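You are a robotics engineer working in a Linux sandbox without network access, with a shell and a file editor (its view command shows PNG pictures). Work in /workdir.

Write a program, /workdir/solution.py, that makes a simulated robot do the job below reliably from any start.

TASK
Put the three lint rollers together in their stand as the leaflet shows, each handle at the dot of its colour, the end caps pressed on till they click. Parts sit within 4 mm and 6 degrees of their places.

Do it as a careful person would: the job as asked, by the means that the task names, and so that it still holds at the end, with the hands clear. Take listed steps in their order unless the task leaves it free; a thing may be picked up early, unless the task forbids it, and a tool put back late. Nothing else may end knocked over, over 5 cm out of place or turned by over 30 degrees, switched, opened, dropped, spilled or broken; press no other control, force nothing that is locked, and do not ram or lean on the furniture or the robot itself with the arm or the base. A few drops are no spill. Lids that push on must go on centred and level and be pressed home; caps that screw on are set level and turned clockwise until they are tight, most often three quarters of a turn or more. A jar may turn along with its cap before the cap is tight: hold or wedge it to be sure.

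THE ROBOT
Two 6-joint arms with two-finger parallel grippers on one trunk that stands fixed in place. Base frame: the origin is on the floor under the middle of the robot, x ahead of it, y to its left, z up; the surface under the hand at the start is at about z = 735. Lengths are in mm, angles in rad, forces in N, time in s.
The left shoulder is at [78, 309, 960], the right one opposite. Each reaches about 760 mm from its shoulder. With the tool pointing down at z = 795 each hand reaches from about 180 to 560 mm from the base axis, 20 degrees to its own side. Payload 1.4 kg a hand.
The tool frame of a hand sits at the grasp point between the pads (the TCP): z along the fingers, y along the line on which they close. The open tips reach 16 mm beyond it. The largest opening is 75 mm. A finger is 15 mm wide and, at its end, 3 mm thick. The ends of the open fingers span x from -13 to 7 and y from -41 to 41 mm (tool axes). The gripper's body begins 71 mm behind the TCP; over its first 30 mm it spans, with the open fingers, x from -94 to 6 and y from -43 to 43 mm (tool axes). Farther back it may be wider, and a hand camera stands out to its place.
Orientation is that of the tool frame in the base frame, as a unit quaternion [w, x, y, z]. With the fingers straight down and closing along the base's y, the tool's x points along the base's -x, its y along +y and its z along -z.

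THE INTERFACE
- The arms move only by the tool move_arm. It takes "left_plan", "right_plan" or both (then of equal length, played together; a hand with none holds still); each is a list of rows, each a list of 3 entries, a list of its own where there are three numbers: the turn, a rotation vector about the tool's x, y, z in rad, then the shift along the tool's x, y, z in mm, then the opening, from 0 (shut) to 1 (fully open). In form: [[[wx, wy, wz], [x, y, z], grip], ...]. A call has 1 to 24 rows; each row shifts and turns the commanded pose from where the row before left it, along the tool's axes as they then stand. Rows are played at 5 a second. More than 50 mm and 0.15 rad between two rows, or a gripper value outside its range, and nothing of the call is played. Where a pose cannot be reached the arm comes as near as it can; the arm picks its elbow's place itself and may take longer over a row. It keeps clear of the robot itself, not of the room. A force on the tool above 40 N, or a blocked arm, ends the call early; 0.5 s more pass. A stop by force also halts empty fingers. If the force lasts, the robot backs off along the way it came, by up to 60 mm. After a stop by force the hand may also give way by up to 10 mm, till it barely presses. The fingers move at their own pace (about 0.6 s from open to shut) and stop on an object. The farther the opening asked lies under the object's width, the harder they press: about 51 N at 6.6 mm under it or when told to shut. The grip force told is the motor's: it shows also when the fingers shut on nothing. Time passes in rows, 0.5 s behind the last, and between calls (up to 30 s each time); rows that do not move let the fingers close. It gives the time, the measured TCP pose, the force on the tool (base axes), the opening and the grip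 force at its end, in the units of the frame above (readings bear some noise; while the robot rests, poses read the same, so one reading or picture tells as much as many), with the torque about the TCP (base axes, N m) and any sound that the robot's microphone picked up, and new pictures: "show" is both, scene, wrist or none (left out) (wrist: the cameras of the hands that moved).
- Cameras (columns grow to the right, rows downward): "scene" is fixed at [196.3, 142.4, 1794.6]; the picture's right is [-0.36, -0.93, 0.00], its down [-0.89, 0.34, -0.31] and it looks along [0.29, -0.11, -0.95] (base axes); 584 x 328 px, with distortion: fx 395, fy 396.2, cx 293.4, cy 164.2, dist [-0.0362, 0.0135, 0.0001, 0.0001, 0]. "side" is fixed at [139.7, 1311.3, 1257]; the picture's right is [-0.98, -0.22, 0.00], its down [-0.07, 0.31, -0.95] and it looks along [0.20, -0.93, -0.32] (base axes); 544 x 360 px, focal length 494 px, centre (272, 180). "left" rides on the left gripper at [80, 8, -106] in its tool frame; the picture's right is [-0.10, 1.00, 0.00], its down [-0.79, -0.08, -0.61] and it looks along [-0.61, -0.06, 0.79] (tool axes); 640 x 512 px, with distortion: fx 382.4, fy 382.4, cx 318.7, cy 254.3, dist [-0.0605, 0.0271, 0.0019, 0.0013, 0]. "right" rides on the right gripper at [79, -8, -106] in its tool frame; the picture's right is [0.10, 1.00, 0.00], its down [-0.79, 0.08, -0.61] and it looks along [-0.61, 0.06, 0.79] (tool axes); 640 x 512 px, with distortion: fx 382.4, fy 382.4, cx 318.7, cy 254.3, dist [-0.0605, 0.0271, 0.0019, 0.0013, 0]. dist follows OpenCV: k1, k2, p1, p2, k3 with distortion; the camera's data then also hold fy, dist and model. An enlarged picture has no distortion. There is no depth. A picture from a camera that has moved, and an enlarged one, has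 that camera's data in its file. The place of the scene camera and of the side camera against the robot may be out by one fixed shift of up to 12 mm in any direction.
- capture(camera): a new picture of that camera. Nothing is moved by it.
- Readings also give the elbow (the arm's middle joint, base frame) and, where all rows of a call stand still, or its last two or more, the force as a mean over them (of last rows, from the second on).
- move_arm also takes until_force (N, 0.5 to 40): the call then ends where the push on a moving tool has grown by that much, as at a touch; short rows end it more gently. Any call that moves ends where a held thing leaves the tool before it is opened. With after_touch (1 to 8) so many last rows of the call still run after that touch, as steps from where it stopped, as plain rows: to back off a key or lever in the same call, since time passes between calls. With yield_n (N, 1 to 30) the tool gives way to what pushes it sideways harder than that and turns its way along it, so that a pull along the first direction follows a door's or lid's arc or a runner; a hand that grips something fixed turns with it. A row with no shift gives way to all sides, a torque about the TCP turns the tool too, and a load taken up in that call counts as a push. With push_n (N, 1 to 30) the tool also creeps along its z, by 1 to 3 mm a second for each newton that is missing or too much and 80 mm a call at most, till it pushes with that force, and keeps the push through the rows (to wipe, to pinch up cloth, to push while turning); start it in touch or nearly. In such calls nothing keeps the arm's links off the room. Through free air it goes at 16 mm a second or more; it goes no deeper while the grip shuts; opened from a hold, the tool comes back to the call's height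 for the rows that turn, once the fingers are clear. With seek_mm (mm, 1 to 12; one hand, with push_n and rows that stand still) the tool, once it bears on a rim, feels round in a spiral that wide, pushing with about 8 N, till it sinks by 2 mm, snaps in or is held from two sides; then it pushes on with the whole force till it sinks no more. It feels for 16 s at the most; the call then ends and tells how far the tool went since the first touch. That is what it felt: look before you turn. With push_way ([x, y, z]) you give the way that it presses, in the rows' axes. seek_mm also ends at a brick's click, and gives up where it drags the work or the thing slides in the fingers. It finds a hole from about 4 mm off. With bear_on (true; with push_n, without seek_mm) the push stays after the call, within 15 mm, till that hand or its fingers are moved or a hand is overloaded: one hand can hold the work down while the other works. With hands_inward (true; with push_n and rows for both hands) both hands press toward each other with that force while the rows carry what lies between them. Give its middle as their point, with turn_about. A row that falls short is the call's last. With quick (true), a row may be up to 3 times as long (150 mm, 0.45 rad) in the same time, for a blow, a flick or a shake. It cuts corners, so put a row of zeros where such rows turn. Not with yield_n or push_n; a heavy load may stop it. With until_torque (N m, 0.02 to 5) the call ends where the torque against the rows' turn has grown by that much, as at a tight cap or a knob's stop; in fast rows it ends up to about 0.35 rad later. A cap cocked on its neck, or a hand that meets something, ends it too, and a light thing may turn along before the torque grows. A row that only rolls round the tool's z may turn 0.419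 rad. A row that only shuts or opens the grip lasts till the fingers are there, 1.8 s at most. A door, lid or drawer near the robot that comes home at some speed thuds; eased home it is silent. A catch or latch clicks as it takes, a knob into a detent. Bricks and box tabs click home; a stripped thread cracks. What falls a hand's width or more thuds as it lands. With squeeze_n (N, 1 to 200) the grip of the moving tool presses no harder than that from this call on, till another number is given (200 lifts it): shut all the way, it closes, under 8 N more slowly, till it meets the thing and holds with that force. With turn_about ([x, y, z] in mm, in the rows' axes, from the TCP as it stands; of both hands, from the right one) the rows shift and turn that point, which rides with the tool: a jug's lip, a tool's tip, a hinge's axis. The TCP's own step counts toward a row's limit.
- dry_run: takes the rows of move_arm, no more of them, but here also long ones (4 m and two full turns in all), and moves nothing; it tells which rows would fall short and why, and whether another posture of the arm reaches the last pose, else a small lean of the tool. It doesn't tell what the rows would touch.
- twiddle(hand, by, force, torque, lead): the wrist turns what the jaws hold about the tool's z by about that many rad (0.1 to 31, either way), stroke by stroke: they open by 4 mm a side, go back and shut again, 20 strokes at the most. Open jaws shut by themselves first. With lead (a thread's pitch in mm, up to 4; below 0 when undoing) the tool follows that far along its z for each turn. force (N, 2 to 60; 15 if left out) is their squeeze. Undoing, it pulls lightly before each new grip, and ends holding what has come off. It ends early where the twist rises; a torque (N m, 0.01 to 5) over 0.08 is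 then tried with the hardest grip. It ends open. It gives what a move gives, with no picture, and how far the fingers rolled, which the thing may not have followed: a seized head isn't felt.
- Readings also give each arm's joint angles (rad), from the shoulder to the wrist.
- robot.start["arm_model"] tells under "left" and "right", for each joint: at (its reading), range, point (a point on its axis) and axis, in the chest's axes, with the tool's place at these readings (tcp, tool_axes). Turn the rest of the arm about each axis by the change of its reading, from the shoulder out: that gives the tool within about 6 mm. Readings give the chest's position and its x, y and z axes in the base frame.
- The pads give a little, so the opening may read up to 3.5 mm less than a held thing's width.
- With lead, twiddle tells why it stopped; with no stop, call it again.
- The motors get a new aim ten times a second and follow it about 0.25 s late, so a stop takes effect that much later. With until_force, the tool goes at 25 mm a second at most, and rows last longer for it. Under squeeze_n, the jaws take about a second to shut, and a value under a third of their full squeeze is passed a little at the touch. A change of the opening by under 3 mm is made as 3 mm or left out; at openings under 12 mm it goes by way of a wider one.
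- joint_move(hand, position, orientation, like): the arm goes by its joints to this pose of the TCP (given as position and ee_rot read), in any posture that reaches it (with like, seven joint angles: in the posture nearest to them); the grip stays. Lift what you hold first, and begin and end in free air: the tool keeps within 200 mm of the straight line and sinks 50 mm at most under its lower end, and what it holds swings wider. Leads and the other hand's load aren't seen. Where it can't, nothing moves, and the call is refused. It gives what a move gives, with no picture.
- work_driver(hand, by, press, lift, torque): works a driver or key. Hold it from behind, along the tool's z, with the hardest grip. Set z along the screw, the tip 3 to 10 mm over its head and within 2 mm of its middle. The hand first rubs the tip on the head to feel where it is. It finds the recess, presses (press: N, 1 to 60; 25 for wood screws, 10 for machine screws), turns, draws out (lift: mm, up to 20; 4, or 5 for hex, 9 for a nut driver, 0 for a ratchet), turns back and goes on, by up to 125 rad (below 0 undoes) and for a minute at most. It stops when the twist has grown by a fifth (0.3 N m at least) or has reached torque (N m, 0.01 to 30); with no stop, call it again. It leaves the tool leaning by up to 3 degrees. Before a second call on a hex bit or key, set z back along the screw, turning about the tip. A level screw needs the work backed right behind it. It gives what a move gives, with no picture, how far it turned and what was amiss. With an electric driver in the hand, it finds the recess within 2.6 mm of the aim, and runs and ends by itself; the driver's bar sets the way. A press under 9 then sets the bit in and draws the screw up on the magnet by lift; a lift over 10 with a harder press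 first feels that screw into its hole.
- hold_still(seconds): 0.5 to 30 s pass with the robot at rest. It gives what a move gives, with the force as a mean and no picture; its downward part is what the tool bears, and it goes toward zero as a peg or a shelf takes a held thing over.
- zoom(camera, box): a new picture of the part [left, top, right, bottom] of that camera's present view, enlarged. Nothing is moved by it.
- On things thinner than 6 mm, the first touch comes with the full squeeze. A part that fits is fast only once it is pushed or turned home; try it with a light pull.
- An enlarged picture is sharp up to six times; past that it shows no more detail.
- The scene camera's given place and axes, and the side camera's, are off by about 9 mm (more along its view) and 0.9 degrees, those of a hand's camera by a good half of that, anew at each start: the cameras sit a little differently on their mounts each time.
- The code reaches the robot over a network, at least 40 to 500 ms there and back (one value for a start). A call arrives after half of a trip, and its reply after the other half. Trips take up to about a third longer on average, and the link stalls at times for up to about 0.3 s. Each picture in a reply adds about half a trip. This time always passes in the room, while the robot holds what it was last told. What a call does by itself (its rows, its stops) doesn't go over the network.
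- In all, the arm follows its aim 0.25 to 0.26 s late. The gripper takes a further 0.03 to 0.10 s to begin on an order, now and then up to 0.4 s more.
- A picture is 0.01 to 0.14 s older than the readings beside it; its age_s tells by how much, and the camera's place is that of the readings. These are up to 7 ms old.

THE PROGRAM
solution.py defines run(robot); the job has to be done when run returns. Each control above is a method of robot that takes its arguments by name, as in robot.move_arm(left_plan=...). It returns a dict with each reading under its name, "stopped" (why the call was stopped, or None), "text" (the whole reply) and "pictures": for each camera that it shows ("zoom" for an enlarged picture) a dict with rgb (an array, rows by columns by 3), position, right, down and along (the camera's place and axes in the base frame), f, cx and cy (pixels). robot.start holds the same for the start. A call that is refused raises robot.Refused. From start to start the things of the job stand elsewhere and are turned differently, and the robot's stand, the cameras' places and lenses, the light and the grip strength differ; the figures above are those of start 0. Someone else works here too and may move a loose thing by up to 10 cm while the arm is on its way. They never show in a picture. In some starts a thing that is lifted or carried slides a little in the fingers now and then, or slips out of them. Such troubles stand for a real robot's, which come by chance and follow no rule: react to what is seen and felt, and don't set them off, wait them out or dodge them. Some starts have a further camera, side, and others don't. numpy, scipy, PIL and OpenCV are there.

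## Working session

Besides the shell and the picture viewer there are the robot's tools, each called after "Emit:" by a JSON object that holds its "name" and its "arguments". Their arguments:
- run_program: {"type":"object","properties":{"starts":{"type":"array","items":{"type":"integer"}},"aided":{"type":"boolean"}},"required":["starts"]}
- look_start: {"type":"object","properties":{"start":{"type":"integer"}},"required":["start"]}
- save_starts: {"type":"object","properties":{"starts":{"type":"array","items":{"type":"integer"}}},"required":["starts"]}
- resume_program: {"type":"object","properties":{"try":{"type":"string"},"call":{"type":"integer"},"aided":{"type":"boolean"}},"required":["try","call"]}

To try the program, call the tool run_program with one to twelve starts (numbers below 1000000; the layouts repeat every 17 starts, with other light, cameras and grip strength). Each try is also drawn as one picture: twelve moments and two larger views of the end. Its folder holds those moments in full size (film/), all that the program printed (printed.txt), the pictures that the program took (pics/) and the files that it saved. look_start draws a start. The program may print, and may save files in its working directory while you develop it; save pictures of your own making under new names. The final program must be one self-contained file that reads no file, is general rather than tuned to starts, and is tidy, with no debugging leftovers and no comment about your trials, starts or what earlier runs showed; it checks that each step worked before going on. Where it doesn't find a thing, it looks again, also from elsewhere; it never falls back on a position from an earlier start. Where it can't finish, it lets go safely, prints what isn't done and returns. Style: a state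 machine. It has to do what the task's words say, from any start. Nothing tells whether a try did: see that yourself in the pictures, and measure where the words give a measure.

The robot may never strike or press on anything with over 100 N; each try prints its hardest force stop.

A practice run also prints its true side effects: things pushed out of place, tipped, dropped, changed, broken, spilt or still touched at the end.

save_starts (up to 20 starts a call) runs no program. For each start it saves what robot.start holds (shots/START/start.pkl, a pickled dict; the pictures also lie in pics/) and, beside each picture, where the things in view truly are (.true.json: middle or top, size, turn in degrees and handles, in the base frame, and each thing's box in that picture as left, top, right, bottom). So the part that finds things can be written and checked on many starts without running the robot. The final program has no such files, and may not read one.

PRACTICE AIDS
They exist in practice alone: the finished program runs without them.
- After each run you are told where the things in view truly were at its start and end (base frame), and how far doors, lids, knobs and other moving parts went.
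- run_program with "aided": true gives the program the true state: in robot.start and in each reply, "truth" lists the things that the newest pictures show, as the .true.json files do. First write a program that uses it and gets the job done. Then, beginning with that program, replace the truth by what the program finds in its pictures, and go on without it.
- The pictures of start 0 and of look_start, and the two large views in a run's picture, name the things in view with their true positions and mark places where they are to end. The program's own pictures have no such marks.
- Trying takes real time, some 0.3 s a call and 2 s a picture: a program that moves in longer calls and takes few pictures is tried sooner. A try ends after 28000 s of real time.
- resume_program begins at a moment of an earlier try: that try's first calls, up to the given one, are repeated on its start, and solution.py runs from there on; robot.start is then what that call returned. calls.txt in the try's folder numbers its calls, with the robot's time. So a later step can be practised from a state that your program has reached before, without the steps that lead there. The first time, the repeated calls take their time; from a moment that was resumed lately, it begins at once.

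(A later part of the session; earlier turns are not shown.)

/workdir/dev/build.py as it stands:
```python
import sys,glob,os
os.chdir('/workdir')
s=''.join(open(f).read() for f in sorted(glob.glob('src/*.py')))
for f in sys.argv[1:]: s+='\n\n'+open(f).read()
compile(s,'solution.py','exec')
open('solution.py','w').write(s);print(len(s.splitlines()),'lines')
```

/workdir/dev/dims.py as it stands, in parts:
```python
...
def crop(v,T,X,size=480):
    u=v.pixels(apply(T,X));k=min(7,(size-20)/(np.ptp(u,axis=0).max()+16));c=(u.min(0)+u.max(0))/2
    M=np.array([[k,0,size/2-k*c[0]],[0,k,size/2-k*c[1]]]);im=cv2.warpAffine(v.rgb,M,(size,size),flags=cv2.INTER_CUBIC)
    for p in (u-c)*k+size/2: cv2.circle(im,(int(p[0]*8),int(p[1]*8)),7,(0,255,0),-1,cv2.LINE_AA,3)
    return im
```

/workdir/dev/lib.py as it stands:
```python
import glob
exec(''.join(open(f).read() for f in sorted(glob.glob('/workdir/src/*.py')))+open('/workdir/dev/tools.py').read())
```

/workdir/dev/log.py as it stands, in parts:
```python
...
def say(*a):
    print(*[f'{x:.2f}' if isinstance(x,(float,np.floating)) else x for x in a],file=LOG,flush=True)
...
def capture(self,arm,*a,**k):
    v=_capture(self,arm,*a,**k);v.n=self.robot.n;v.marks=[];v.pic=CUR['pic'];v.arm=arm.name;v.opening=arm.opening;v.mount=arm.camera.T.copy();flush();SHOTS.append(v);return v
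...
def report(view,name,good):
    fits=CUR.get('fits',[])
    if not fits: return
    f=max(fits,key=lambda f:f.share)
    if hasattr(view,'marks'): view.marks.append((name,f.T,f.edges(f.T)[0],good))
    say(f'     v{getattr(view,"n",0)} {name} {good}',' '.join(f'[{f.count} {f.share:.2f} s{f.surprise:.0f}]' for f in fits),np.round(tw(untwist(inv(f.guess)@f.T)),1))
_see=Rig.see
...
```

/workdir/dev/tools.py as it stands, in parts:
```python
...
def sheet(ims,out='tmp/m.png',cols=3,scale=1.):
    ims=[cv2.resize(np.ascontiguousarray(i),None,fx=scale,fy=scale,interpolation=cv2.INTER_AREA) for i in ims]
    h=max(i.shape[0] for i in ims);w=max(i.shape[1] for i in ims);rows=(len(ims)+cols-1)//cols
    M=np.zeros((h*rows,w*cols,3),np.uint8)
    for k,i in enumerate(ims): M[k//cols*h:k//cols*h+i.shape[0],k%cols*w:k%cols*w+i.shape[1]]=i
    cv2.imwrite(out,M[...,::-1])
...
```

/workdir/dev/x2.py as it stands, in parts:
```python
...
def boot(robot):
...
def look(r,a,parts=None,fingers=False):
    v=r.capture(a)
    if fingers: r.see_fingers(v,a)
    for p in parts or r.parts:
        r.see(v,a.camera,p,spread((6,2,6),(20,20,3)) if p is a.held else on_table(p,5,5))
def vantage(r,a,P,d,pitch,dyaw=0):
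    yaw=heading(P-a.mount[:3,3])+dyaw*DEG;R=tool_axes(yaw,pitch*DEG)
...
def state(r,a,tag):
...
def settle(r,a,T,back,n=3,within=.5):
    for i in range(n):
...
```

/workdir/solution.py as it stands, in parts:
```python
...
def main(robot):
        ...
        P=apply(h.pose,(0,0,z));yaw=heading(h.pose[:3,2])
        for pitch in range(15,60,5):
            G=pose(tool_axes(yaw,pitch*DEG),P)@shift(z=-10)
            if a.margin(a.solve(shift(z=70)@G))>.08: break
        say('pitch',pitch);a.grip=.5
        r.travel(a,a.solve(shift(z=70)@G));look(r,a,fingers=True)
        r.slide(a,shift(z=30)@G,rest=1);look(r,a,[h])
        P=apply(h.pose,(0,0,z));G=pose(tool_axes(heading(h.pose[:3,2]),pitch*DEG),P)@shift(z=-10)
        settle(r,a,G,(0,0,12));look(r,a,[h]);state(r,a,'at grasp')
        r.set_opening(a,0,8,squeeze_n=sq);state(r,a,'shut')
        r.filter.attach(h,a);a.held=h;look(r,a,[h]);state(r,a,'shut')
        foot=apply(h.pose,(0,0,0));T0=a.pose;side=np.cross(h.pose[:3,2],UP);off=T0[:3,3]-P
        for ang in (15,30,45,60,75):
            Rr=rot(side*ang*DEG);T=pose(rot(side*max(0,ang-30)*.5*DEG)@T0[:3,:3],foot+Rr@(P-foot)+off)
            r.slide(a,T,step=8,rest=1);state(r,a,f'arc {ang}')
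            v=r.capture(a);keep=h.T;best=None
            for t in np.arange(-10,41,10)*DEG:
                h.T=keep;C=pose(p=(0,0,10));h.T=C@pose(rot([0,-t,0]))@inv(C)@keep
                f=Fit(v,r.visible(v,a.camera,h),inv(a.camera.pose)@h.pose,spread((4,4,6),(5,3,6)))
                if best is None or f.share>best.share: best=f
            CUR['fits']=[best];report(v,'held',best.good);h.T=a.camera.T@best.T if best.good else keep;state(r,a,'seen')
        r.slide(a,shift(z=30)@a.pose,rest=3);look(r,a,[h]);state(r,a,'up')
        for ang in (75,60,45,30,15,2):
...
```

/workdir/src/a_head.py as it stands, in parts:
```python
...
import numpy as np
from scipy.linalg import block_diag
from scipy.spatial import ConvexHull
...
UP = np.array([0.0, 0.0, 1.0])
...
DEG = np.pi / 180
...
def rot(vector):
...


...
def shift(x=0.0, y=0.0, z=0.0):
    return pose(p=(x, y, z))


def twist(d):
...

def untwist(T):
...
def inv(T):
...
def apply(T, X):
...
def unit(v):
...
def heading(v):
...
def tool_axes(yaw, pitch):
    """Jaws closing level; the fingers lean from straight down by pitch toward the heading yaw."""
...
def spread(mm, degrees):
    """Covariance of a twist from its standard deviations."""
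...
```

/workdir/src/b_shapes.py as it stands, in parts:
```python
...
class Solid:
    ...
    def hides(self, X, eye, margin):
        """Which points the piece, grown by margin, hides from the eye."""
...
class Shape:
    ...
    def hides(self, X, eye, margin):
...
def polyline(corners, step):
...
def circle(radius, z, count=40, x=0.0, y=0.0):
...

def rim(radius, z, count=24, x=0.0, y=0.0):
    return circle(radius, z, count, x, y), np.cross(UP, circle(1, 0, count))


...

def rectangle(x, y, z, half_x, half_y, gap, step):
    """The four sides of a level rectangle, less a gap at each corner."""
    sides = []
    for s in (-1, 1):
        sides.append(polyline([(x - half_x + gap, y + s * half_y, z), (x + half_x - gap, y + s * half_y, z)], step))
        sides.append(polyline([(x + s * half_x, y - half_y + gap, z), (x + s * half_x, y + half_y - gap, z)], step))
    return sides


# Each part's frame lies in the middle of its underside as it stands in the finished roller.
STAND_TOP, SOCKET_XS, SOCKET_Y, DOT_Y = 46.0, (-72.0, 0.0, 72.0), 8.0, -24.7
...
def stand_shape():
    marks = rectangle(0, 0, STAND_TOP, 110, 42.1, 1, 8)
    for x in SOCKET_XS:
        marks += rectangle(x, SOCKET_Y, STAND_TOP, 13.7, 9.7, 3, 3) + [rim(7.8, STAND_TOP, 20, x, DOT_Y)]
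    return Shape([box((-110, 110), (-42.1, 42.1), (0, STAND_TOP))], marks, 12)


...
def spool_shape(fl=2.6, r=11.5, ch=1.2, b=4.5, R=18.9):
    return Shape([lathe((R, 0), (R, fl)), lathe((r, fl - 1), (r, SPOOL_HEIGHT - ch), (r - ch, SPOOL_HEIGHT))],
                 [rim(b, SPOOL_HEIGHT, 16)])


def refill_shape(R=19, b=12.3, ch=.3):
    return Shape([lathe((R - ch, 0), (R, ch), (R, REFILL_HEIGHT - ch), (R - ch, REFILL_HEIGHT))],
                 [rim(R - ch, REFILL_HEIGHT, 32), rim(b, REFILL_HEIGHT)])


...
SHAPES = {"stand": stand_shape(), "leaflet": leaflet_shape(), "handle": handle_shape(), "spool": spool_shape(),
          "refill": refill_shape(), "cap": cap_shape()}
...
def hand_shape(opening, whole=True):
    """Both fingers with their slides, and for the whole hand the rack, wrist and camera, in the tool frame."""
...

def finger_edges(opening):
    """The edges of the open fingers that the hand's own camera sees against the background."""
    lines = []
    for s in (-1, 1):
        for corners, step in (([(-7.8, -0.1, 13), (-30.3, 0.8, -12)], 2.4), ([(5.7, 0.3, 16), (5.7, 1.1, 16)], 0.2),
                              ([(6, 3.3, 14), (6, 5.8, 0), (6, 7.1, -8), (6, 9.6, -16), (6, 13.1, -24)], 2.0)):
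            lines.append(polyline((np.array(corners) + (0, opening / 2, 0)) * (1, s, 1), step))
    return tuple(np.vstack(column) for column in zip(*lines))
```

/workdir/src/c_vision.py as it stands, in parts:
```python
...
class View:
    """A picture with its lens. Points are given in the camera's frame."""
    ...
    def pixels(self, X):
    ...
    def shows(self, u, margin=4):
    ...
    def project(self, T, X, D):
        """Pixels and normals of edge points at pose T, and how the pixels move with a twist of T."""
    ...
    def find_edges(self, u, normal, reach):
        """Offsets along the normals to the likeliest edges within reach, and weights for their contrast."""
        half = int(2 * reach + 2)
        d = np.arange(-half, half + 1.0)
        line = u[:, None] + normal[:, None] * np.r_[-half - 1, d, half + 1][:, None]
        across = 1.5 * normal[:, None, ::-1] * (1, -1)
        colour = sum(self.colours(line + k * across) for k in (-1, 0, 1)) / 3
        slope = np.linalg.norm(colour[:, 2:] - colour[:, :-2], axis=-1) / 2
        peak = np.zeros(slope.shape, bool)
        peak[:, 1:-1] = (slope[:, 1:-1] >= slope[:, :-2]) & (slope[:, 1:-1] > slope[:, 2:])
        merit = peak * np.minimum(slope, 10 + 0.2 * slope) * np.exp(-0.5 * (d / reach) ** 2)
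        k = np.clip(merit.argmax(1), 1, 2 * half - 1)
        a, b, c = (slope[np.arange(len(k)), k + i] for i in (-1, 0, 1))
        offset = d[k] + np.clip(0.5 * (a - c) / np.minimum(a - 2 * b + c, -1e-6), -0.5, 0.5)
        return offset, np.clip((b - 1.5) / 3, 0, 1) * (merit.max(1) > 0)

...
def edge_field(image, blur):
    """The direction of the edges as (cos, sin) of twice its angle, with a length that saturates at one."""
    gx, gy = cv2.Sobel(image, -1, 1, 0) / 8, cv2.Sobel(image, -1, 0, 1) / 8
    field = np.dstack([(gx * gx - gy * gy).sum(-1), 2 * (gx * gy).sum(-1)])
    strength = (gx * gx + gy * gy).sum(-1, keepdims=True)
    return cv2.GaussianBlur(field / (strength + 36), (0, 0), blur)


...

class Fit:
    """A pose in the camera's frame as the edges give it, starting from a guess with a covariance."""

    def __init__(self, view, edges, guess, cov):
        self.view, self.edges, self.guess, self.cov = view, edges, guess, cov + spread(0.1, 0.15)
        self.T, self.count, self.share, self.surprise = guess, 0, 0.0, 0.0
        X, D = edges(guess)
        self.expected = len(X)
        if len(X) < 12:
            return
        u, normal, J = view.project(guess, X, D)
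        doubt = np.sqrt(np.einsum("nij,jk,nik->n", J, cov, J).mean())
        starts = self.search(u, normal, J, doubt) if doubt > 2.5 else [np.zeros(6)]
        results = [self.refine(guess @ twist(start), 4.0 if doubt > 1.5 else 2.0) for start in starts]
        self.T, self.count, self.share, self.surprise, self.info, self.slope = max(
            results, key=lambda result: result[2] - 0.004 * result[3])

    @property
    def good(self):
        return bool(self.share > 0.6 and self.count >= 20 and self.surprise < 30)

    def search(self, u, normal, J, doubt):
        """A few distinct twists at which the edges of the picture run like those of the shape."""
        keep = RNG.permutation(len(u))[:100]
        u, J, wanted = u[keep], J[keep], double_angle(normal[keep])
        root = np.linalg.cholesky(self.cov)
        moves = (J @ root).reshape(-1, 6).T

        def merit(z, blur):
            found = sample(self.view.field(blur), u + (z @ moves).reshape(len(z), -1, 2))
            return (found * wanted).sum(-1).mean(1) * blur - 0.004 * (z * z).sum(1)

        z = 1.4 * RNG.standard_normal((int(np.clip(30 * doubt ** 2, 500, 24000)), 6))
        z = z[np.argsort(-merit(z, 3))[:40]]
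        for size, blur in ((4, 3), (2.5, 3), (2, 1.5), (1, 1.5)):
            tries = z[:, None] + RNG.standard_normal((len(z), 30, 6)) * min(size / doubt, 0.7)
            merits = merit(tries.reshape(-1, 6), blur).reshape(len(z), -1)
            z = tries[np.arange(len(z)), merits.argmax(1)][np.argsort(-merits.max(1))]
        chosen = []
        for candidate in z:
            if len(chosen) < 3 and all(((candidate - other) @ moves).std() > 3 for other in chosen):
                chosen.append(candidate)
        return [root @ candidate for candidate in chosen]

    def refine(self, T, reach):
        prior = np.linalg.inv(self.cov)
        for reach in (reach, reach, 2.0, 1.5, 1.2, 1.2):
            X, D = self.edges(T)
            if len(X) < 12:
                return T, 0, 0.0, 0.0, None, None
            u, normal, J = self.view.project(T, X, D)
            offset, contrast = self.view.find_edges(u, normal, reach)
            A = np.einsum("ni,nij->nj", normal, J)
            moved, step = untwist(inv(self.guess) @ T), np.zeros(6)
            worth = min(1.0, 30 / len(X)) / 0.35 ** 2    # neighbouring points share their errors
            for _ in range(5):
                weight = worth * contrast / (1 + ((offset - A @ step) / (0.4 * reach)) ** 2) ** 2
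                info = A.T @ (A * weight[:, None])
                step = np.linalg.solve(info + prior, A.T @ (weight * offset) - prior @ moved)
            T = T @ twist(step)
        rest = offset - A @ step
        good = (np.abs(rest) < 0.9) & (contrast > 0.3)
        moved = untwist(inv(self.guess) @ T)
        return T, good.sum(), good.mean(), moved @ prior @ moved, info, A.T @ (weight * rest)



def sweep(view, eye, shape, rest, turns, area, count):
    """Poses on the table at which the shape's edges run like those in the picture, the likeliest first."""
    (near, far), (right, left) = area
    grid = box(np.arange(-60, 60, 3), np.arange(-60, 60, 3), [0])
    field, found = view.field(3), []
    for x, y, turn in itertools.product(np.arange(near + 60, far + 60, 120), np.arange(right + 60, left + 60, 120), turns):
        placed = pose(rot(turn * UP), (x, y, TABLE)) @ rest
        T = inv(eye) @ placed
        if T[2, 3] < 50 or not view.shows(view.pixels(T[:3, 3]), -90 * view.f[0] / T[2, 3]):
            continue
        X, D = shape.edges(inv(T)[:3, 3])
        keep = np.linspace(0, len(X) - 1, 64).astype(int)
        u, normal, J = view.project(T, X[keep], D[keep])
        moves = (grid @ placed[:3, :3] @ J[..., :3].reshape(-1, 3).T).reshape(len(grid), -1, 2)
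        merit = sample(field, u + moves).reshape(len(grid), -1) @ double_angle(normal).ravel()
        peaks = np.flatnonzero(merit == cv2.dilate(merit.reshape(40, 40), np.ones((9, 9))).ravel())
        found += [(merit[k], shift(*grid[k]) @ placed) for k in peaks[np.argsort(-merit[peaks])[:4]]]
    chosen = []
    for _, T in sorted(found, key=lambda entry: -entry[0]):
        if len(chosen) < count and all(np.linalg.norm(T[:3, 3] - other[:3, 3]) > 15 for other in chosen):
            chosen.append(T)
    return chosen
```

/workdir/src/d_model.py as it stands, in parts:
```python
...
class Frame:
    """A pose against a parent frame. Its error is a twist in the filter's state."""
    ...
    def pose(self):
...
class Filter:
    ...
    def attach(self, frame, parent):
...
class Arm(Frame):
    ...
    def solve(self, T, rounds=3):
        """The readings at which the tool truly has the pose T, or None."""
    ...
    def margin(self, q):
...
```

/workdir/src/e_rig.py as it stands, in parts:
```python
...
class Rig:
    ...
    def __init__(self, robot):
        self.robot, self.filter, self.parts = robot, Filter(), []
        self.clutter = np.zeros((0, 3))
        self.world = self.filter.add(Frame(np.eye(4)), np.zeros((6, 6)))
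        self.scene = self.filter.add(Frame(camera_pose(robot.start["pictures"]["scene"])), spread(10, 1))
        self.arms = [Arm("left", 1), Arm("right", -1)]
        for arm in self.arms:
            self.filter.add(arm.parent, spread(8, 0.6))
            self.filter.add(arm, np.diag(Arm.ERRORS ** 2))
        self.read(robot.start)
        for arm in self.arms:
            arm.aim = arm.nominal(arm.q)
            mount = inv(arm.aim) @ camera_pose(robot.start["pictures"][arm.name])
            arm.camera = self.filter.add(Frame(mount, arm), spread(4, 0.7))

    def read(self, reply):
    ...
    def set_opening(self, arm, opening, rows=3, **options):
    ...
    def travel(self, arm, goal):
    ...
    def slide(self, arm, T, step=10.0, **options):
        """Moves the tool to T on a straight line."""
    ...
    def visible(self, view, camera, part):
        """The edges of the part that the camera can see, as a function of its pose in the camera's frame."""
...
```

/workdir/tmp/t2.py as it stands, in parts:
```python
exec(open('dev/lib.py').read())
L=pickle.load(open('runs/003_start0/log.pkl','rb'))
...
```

View /workdir/tmp/m.png

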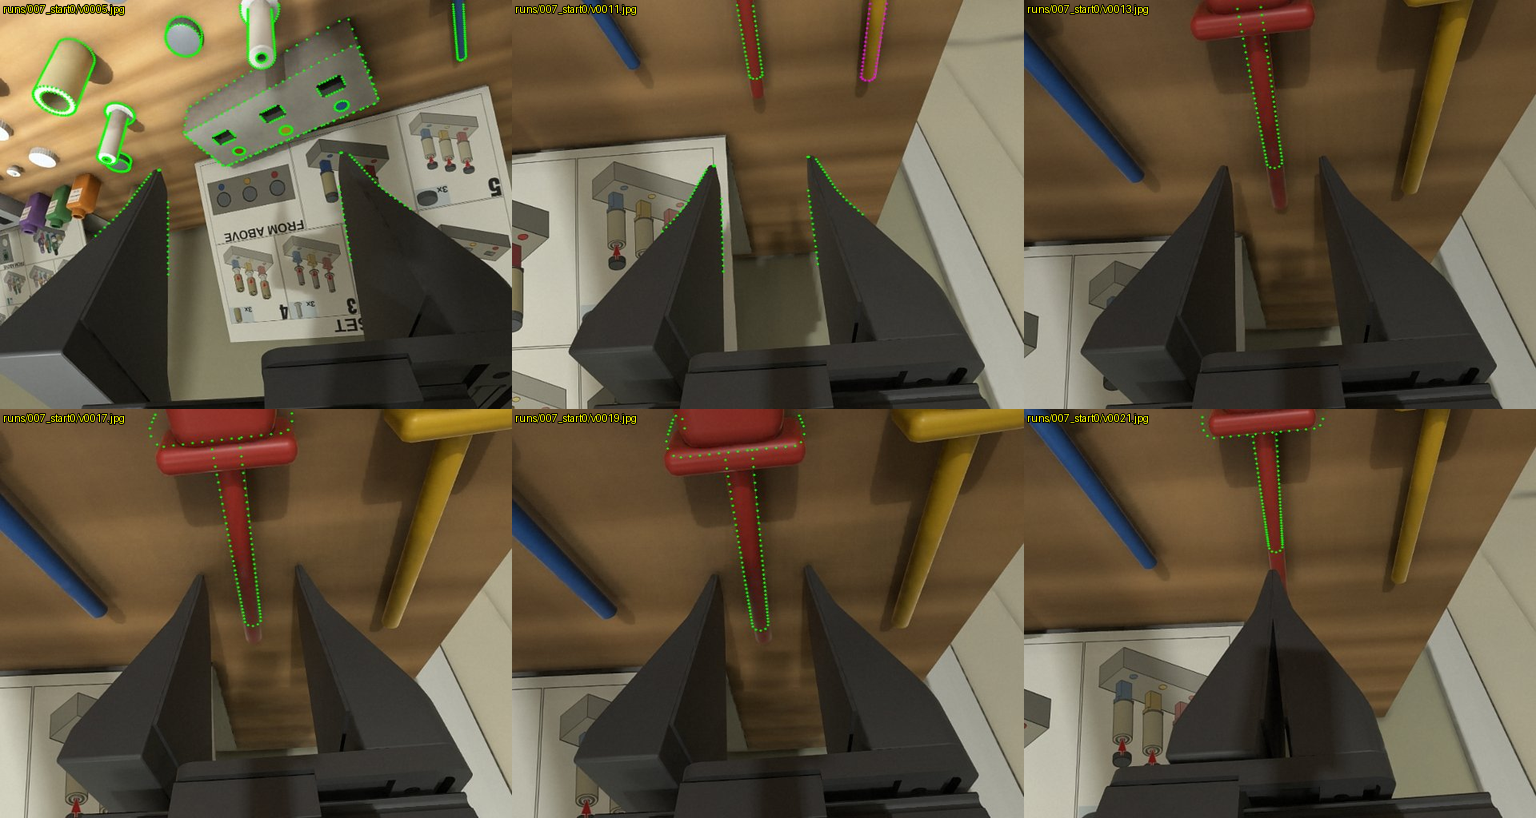

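```bash
cd /workdir; cat >> dev/tools.py <<'E'
def load(run,n):
    d=pickle.load(open(f'/workdir/runs/{run}/v{n:04d}.pkl','rb'));p=dict(d['pic']);p['rgb']=cv2.imdecode(p['rgb'],1);v=View(p)
    for k in d: setattr(v,k,d[k])
    return v
E
cat > tmp/t.py <<'E'
exec(open('dev/lib.py').read())
ims=[]
for n,(x,y) in((11,(240,10)),(17,(240,20)),(17,(240,190)),(7,None or (240,0))):
    v=load('007_start0',n);c=v.smooth[y:y+130,x:x+150]
    def g(f): return np.sqrt((cv2.Sobel(f,-1,1,0)**2+cv2.Sobel(f,-1,0,1)**2).sum(-1))/8
    ch=c/(c.sum(-1,keepdims=True)+30)*400
    ims.append([v.rgb[y:y+130,x:x+150]]+[np.repeat(np.clip(g(f)*14,0,255).astype(np.uint8)[...,None],3,2) for f in(c,ch)])
sheet([cv2.resize(i,None,fx=2.6,fy=2.6,interpolation=cv2.INTER_NEAREST) for r in zip(*ims) for i in r],cols=4)
E
python3 tmp/t.py
```

```text
(no output)
```

View /workdir/tmp/m.png

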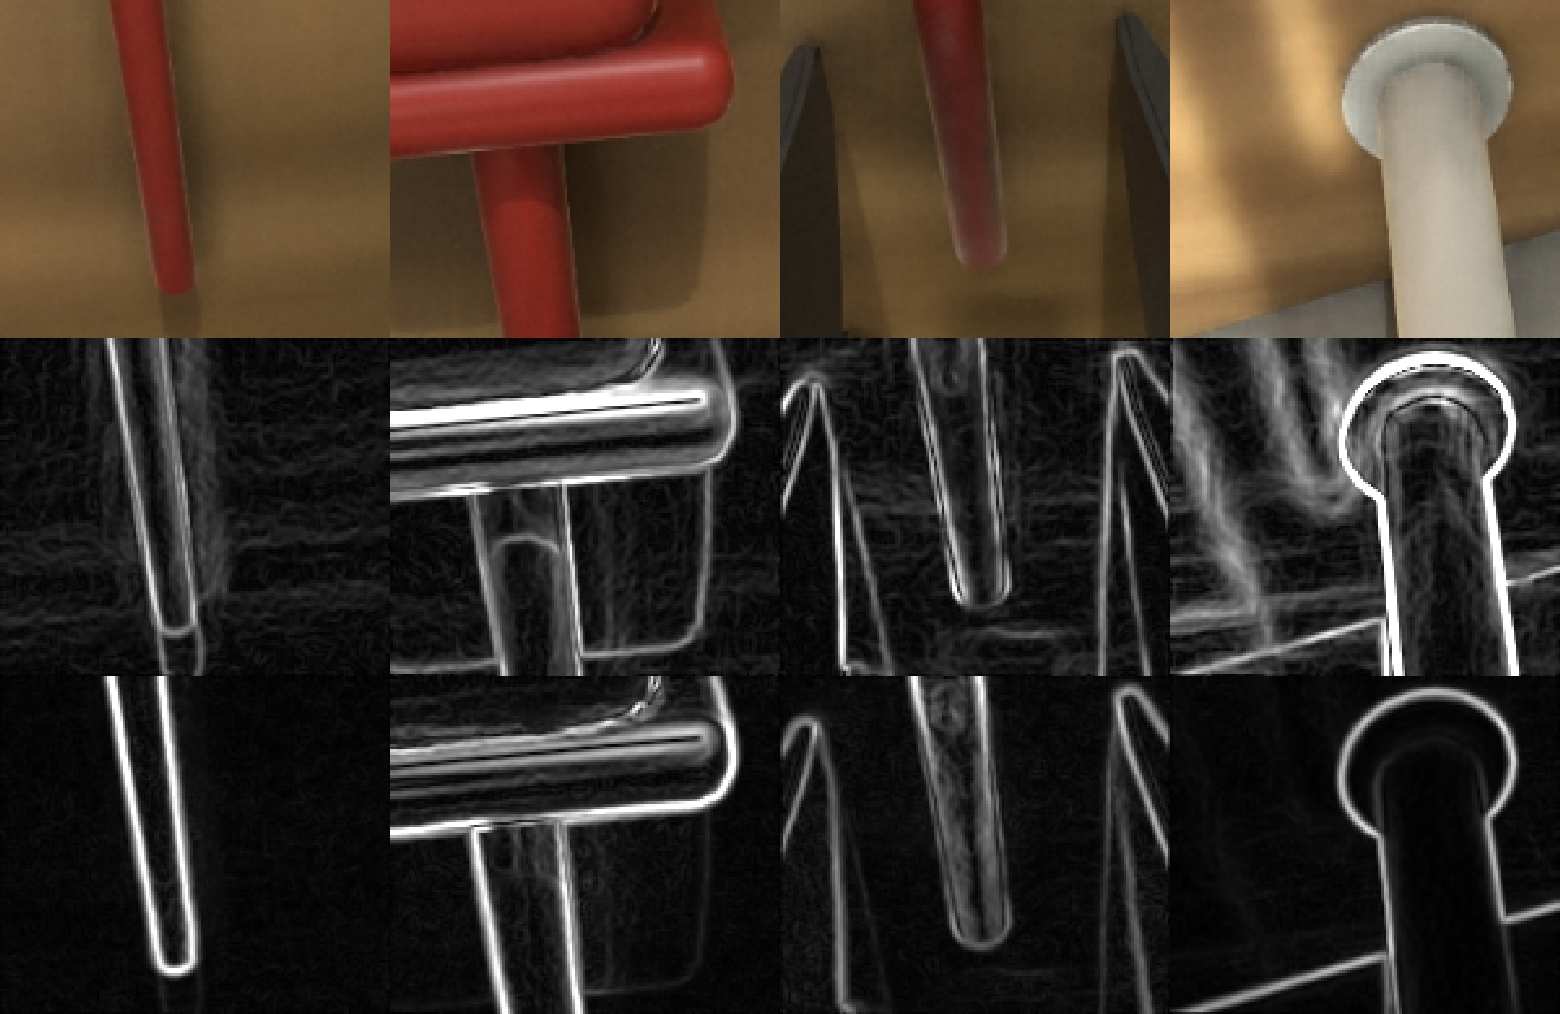

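```bash
cd /workdir; python3 - <<'E'
s=open('src/c_vision.py').read()
s=s.replace('''        slope = np.linalg.norm(colour[:, 2:] - colour[:, :-2], axis=-1) / 2
''','''        change, mean = (colour[:, 2:] - colour[:, :-2]) / 2, colour.mean(1, keepdims=True) + 1
        change -= 0.6 * unit(mean) * (change * unit(mean)).sum(-1, keepdims=True)    # shadows count for less
        slope = np.linalg.norm(change, axis=-1) * 28 / np.sqrt(mean.sum(-1) + 50)
''')
s=s.replace('''    gx, gy = cv2.Sobel(image, -1, 1, 0) / 8''','''    total = image.sum(-1, keepdims=True)
    image = np.dstack([400 * image / (total + 30), 0.3 * total])
    gx, gy = cv2.Sobel(image, -1, 1, 0) / 8''')
i=s.index("class Fit:");j=s.index("    def search(")
s=s[:i]+'''class Fit:
    """A pose in the camera's frame as the edges give it, starting from a guess with a covariance.

    share: how many of the expected edge points were found; support: the same for those that fix the
    least certain direction; surprise: the squared distance from the guess, in standard deviations.
    """

    def __init__(self, view, edges, guess, cov):
        self.view, self.edges, self.guess, self.cov = view, edges, guess, cov + spread(0.1, 0.15)
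        self.T, self.count, self.share, self.support, self.surprise = guess, 0, 0.0, 0.0, 0.0
        X, D = edges(guess)
        self.expected = len(X)
        if len(X) < 12:
            return
        u, normal, J = view.project(guess, X, D)
        doubt = np.sqrt(np.einsum("nij,jk,nik->n", J, cov, J).mean())
        starts = self.search(u, normal, J, doubt) if doubt > 2.5 else [np.zeros(6)]
        results = [self.refine(guess @ twist(start), 4.0 if doubt > 1.5 else 2.5) for start in starts]
        self.T, self.count, self.share, self.support, self.surprise, self.info, self.slope = max(
            results, key=lambda result: result[2] + 0.3 * result[3] - 0.004 * result[4])

    @property
    def good(self):
        return bool(self.share > 0.6 and self.support > 0.2 and self.count >= 20 and self.surprise < 30)

'''+s[j:]
i=s.index("    def refine(");j=s.index("def sweep(")
s=s[:i]+'''    def refine(self, T, reach):
        """Draws the shape onto the nearest edges. A seventh unknown is how much fatter it looks than it is."""
        prior = block_diag(np.linalg.inv(self.cov), 1 / 0.35 ** 2)
        for reach in (reach, reach, 2.0, 1.5, 1.3, 1.3):
            X, D = self.edges(T)
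            if len(X) < 12:
                return T, 0, 0.0, 0.0, 0.0, None, None
            u, normal, J = self.view.project(T, X, D)
            offset, contrast = self.view.find_edges(u, normal, reach)
            A = np.column_stack([np.einsum("ni,nij->nj", normal, J), np.ones(len(X))])
            moved, step = np.r_[untwist(inv(self.guess) @ T), 0], np.zeros(7)
            worth = min(0.5, 30 / len(X)) / 0.35 ** 2    # neighbouring points share their errors
            for _ in range(5):
                weight = worth * contrast / (1 + ((offset - A @ step) / (0.6 * reach)) ** 2) ** 2
                info = A.T @ (A * weight[:, None])
                step = np.linalg.solve(info + prior, A.T @ (weight * offset) - prior @ moved)
            T = T @ twist(step[:6])
        rest = offset - A @ step
        found = (np.abs(rest) < 1.0) & (contrast > 0.3)
        support = eigvalsh(worth * A[found].T @ A[found] + prior, worth * A.T @ A + prior)[0]
        moved = untwist(inv(self.guess) @ T)
        info = info[:6, :6] - np.outer(info[6, :6], info[6, :6]) / (info + prior)[6, 6]
        return T, found.sum(), found.mean(), support, moved @ prior[:6, :6] @ moved, info, A[:, :6].T @ (weight * rest)


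'''+s[j:]
open('src/c_vision.py','w').write(s)
s=open('src/a_head.py').read()
s=s.replace("import block_diag","import block_diag, eigvalsh")
open('src/a_head.py','w').write(s)
s=open('src/b_shapes.py').read()
s=s.replace('''def rim(radius, z, count=24, x=0.0, y=0.0):
    return circle(radius, z, count, x, y), np.cross(UP, circle(1, 0, count))''','''def rim(radius, z, count=24, x=0.0, y=0.0):
    """A level ring, run the same way round as an outline; a hole's has a negative radius and runs the other way."""
    return circle(abs(radius), z, count, x, y), np.cross(circle(np.sign(radius), 0, count), UP)''')
i=s.index("def rectangle(");j=s.index("# Each part's frame")
s=s[:i]+'''def rectangle(x, y, z, half_x, half_y, gap, step):
    """The four sides of a level rectangle, less a gap at each corner; a hole's has a negative half_x."""
    corners = np.array([(1, 1, 0), (1, -1, 0), (-1, -1, 0), (-1, 1, 0), (1, 1, 0)]) * (half_x, half_y, 0) + (x, y, z)
    return [polyline([a + gap * unit(b - a), b - gap * unit(b - a)], step) for a, b in zip(corners, corners[1:])]


'''+s[j:]
s=s.replace("STAND_TOP, 13.7, 9.7, 3, 3)","STAND_TOP, -13.7, 9.7, 3, 3)").replace("rim(b, SPOOL","rim(-b, SPOOL").replace("rim(b, REFILL","rim(-b, REFILL")
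i=s.index("def finger_edges(")
s=s[:i]+'''def finger_edges(opening):
    """The edges of the open fingers that the hand's own camera sees against the background."""
    lines = []
    for s in (-1, 1):
        for corners, step in (([(-30.3, 0.8, -12), (-7.8, -0.1, 13)], 2.4), ([(5.7, 0.3, 16), (5.7, 1.1, 16)], 0.2),
                              ([(6, 3.3, 14), (6, 5.8, 0), (6, 7.1, -8), (6, 9.6, -16), (6, 13.1, -24)], 2.0)):
            X, D = polyline((np.array(corners) + (0, opening / 2, 0)) * (1, s, 1), step)
            lines.append((X, s * D))
    return tuple(np.vstack(column) for column in zip(*lines))
'''
open('src/b_shapes.py','w').write(s)
s=open('src/e_rig.py').read()
s=s.replace("Frame(mount, arm), spread(4, 0.7))","Frame(mount, arm), spread((4, 4, 8), 0.7))").replace('["scene"])), spread(10, 1))','["scene"])), spread((9, 9, 15), 1))')
open('src/e_rig.py','w').write(s)
s=open('dev/log.py').read()
s=s.replace("{f.share:.2f} s","{f.share:.2f} u{f.support:.2f} s")
open('dev/log.py','w').write(s)
E
cat > tmp/t.py <<'E'
exec(open('dev/lib.py').read());exec(open('dev/dims.py').read())
ims=[]
for n in (5,7,9,11,13,17):
    v=load('007_start0',n)
    for name,T,X0,good in v.marks:
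        kind=name[:-1]
        def edges(T):
            if name=='fingers': return finger_edges(v.opening)
            X,D=SHAPES[kind].edges(inv(T)[:3,3]);ok=v.shows(v.pixels(apply(T,X)))
            if kind!='handle': ok&=(np.linalg.norm(X[:,None]-X0,axis=-1).min(1)<2)
            else: ok&=~hand_shape(round(v.opening),False).hides(apply(v.mount@T,X),v.mount[:3,3],1.2)
            return X[ok],D[ok]
        f=Fit(v,edges,T,spread(6,2) if kind=='handle' else spread(.5,.3));X,D=edges(f.T);u,nr,J=v.project(f.T,X,D);off,c=v.find_edges(u,nr,1.3)
        print(n,name,f.count,'%.2f u%.2f s%.0f'%(f.share,f.support,f.surprise),'fat %.2f'%np.median(off),'mad %.2f'%(1.48*np.median(np.abs(off-np.median(off)))),'out',np.round(np.mean(((u-u.mean(0))*nr).sum(1)>0),2),untwist(inv(T)@f.T)[:3])
        if n in(7,11,17) and len(ims)<12:
            im=crop(v,f.T,X,400);ims.append(im)
sheet(ims,cols=4)
E
python3 tmp/t.py
```

```text
5 fingers 74 1.00 u1.00 s0 fat -0.08 mad 0.26 out 0.62 [ 0.04  0.03 -0.01]
5 stand0 247 0.97 u0.76 s0 fat -0.05 mad 0.20 out 0.67 [0.04 0.02 0.12]
5 handle2 60 1.00 u1.00 s0 fat -0.37 mad 0.09 out 1.0 [ 0.25 -0.84  1.44]
5 spool0 108 0.98 u0.97 s0 fat -0.03 mad 0.11 out 0.9 [-0.13 -0.02 -0.03]
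5 spool2 107 0.83 u0.55 s1 fat -0.17 mad 0.24 out 0.88 [-0.4   0.    0.21]
5 refill0 154 0.94 u0.88 s0 fat 0.03 mad 0.20 out 0.86 [-0.07 -0.02  0.16]
5 cap0 81 0.93 u0.82 s0 fat -0.37 mad 0.13 out 1.0 [ 0.11 -0.2  -0.1 ]
5 cap2 52 0.90 u0.71 s0 fat -0.08 mad 0.12 out 1.0 [-0.15 -0.12  0.01]
7 fingers 68 0.92 u0.20 s0 fat -0.01 mad 0.19 out 0.62 [ 0.03 -0.02  0.  ]
7 stand0 234 0.97 u0.92 s0 fat -0.11 mad 0.27 out 0.65 [ 0.03 -0.08  0.1 ]
7 handle2 89 0.87 u0.47 s0 fat -0.34 mad 0.29 out 0.88 [ 0.79 -1.05  1.54]
7 spool0 110 0.85 u0.30 s1 fat -0.02 mad 0.21 out 0.88 [-0.26 -0.12 -0.06]
7 spool1 58 1.00 u1.00 s1 fat 0.26 mad 0.18 out 0.83 [ 0.24  0.19 -0.28]
7 spool2 106 0.82 u0.43 s0 fat 0.05 mad 0.34 out 0.87 [-0.12 -0.06 -0.07]
7 refill2 141 0.87 u0.61 s0 fat -0.04 mad 0.33 out 0.83 [ 0.05 -0.03 -0.02]
7 cap0 81 0.93 u0.76 s1 fat -0.31 mad 0.21 out 1.0 [ 0.24 -0.01 -0.11]
9 fingers 72 0.97 u0.93 s0 fat -0.02 mad 0.20 out 0.62 [-0.    0.02  0.04]
9 stand0 255 1.00 u0.97 s0 fat -0.07 mad 0.21 out 0.67 [0.12 0.07 0.17]
9 spool0 109 0.95 u0.89 s0 fat -0.07 mad 0.27 out 0.9 [-0.18  0.14 -0.05]
9 spool2 103 0.83 u0.48 s0 fat -0.06 mad 0.21 out 0.86 [-0.24  0.01  0.12]
9 refill0 106 0.90 u0.71 s1 fat 0.14 mad 0.29 out 0.85 [0.01 0.07 0.18]
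9 cap0 79 0.91 u0.76 s0 fat -0.32 mad 0.21 out 1.0 [ 0.15 -0.16 -0.07]
9 cap1 50 0.85 u0.68 s0 fat -0.26 mad 0.14 out 1.0 [ 0.14 -0.11 -0.08]
11 fingers 74 1.00 u1.00 s0 fat -0.04 mad 0.21 out 0.62 [-0.08 -0.02  0.24]
11 handle0 48 1.00 u1.00 s5 fat -0.67 mad 0.33 out 1.0 [ 1.41  2.85 12.93]
11 handle1 37 0.93 u0.85 s0 fat -0.09 mad 0.32 out 1.0 [-2.09 -0.09  0.36]
13 handle0 77 0.87 u0.08 s9 fat 0.16 mad 0.39 out 0.83 [ 2.63 10.62 10.12]
17 handle0 90 0.83 u0.45 s3 fat -0.53 mad 0.52 out 0.87 [1.28 7.6  5.18]
```

View /workdir/tmp/m.png

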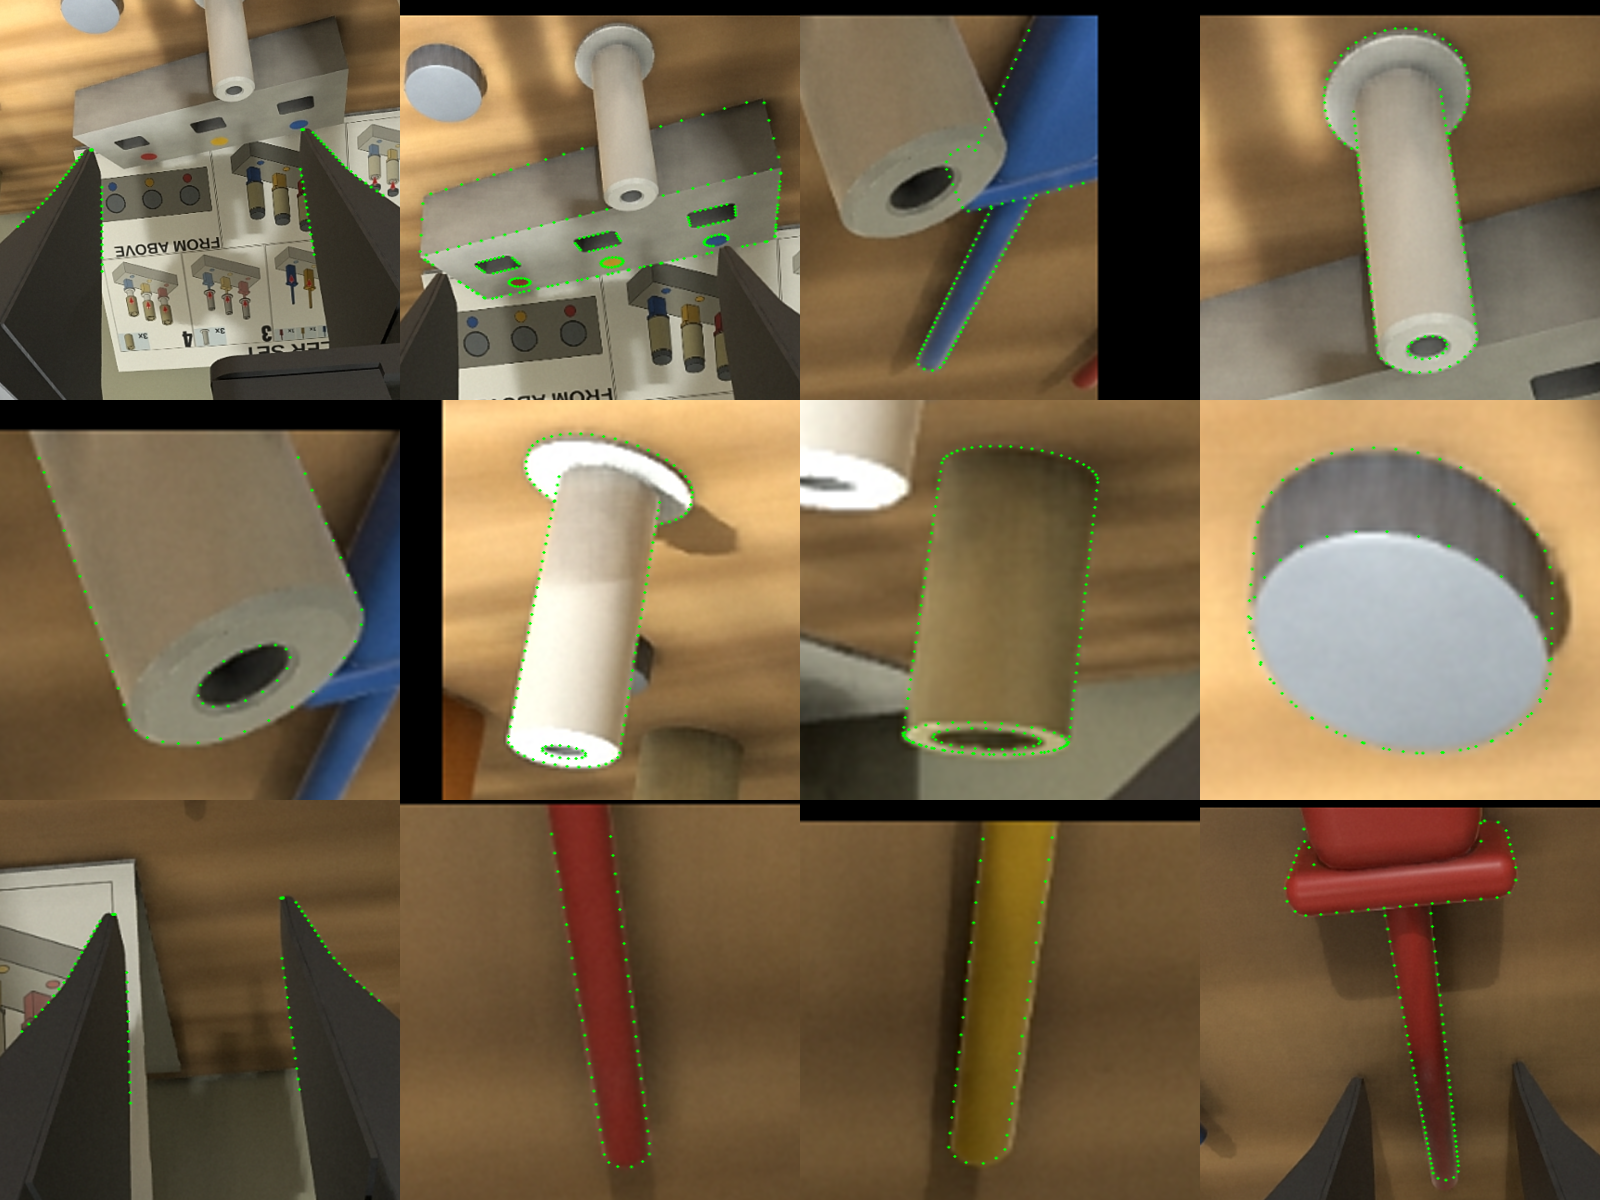

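```bash
cd /workdir; cat >> dev/log.py <<'E'
def side(r,P,z=5,cam='side'):
    c=r.robot.start['pictures'].get(cam)
    if c is None: return
    d=np.array(P)-c['position'];H,W=c['rgb'].shape[:2]
    u=c['cx']+c['f']*(d@c['right'])/(d@c['along']);v=c['cy']+c['f']*(d@c['down'])/(d@c['along'])
    u=np.clip(u,W/z/2,W-W/z/2-.01);v=np.clip(v,H/z/2,H-H/z/2-.01)
    p=r.robot.zoom(camera=cam,box=[float(b) for b in(u-W/z/2,v-H/z/2,u+W/z/2,v+H/z/2)])['pictures']['zoom']
    cv2.imwrite(f's{r.robot.n:04d}.jpg',p['rgb'][...,::-1])
E
cat > dev/x3.py <<'E'
def main(robot):
    r=boot(robot);a=r.arms[0];st=r.parts[0]
    for d,p,y in((420,20,0),(330,25,-15)):
        vantage(r,a,st.pose[:3,3],d,p,y);look(r,a,[st],fingers=True)
    say('errors',a.errors[6:12]/DEG,'mount',a.camera.T[:3,3])
    hs=[p for p in r.parts if p.kind=='handle']
    for h,z,sq in zip(hs,(150,115,150),(1,1,4)):
        say('=====',h.name,z,sq)
        vantage(r,a,apply(h.pose,(0,0,85)),280,10);look(r,a,hs)
        P=apply(h.pose,(0,0,z));yaw=heading(h.pose[:3,2])
        for pitch in range(10,60,5):
            G=pose(tool_axes(yaw,pitch*DEG),P)@shift(z=-11)
            if a.margin(a.solve(shift(z=80)@G))>.08: break
        say('pitch',pitch);a.grip=.4
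        r.travel(a,a.solve(shift(z=40)@G));look(r,a,[h])
        P=apply(h.pose,(0,0,z));G=pose(tool_axes(heading(h.pose[:3,2]),pitch*DEG),P)@shift(z=-11)
        settle(r,a,shift(z=8)@G,(0,0,12));look(r,a,[h])
        settle(r,a,G,(0,0,12));state(r,a,'at grasp')
        r.set_opening(a,0,6,squeeze_n=sq);state(r,a,'shut')
        r.filter.attach(h,a);a.held=h;look(r,a,[h]);side(r,P+(-50,0,40),4)
        foot=apply(h.pose,(0,0,0));T0=a.pose;sd=np.cross(h.pose[:3,2],UP);off=T0[:3,3]-P
        for ang in (20,45,70,90):
            Rr=rot(sd*ang*DEG);T=pose(rot(sd*max(0,ang-30)*.4*DEG)@T0[:3,:3],foot+Rr@(P-foot)+off+(0,0,20*(ang==90)))
            r.slide(a,T,step=8,rest=1);side(r,P+(-50,0,60),4)
            v=r.capture(a);keep=h.T;best=None
            for t in np.arange(-10,41,10)*DEG:
                C=pose(p=(0,0,10));h.T=C@pose(rot([0,-t,0]))@inv(C)@keep
                f=Fit(v,r.visible(v,a.camera,h),inv(a.camera.pose)@h.pose,spread((4,8,6),(5,3,6)))
                if best is None or f.count*f.share>best.count*best.share: best=f
            CUR['fits']=[best];report(v,'held',best.good);h.T=a.camera.T@best.T if best.share>.7 else keep;state(r,a,f'arc {ang}')
        for ang in (70,45,20,2):
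            Rr=rot(sd*ang*DEG);T=pose(rot(sd*max(0,ang-30)*.4*DEG)@T0[:3,:3],foot+Rr@(P-foot)+off+[5,0,0]);r.slide(a,T,step=12)
        r.set_opening(a,30);r.filter.attach(h,r.world);a.held=None;h.lost=True;hs=[p for p in hs if p is not h]
        r.slide(a,shift(z=60)@a.pose)
E
python3 dev/build.py dev/log.py dev/x2.py dev/x3.py
```

```text
972 lines
```

Emit:
{"name": "run_program", "arguments": {"starts": [0], "aided": true}}

```text
start 0: the program ran to its end; ended at 147 s after 103 calls; force stops 0; side effects: none; picture: runs/008_start0/film.png
truly, at the start (base frame, mm): roller stand middle [540.0, 132.0, 758.0], turned 100.0 degrees; red roller handle middle [515.0, 408.0, 744.0], turned -90.0 degrees; roller spool middle [437.0, 156.0, 774.0], turned 160.0 degrees; sticky refill middle [397.0, -49.0, 772.0], turned -113.0 degrees; yellow roller handle middle [511.0, 469.0, 744.0], turned -86.0 degrees; roller spool middle [403.0, 247.0, 774.0], turned 26.0 degrees; sticky refill middle [356.0, -175.0, 772.0], turned -139.0 degrees; blue roller handle middle [489.0, 329.0, 744.0], turned -80.0 degrees; roller spool middle [485.0, -71.0, 774.0], turned 125.0 degrees; sticky refill middle [651.0, -181.0, 772.0], turned 52.0 degrees; roller end cap middle [428.0, 74.0, 741.0], turned -88.0 degrees; roller end cap middle [356.0, 47.0, 741.0], turned 1.0 degrees; roller end cap middle [562.0, -148.0, 741.0], turned 170.0 degrees; pot lid middle [425.0, -250.0, 740.0], turned -90.0 degrees; bottle cap middle [425.0, -320.0, 747.0], turned -90.0 degrees; pot lid middle [500.0, -250.0, 740.0], turned -90.0 degrees
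truly, at the end (base frame, mm): roller stand middle [540.0, 132.0, 758.0], turned 100.0 degrees; red roller handle middle [520.0, 414.0, 744.0], turned -90.0 degrees; roller spool middle [437.0, 156.0, 774.0], turned 160.0 degrees; sticky refill middle [397.0, -49.0, 772.0], turned -113.0 degrees; yellow roller handle middle [516.0, 469.0, 744.0], turned -88.0 degrees; roller spool middle [403.0, 247.0, 774.0], turned 26.0 degrees; sticky refill middle [356.0, -175.0, 772.0], turned -139.0 degrees; blue roller handle middle [494.0, 331.0, 744.0], turned -80.0 degrees; roller spool middle [485.0, -71.0, 774.0], turned 125.0 degrees; sticky refill middle [651.0, -181.0, 772.0], turned 52.0 degrees; roller end cap middle [428.0, 74.0, 741.0], turned -88.0 degrees; roller end cap middle [356.0, 47.0, 741.0], turned 1.0 degrees; roller end cap middle [562.0, -148.0, 741.0], turned 170.0 degrees; lint roller leaflet middle [723.0, 168.0, 868.0], turned -92.0 degrees; toothbrush handle middle [410.0, -610.0, 770.0], turned -90.0 degrees; night cream pot middle [405.0, -463.0, 750.0], turned -90.0 degrees
```

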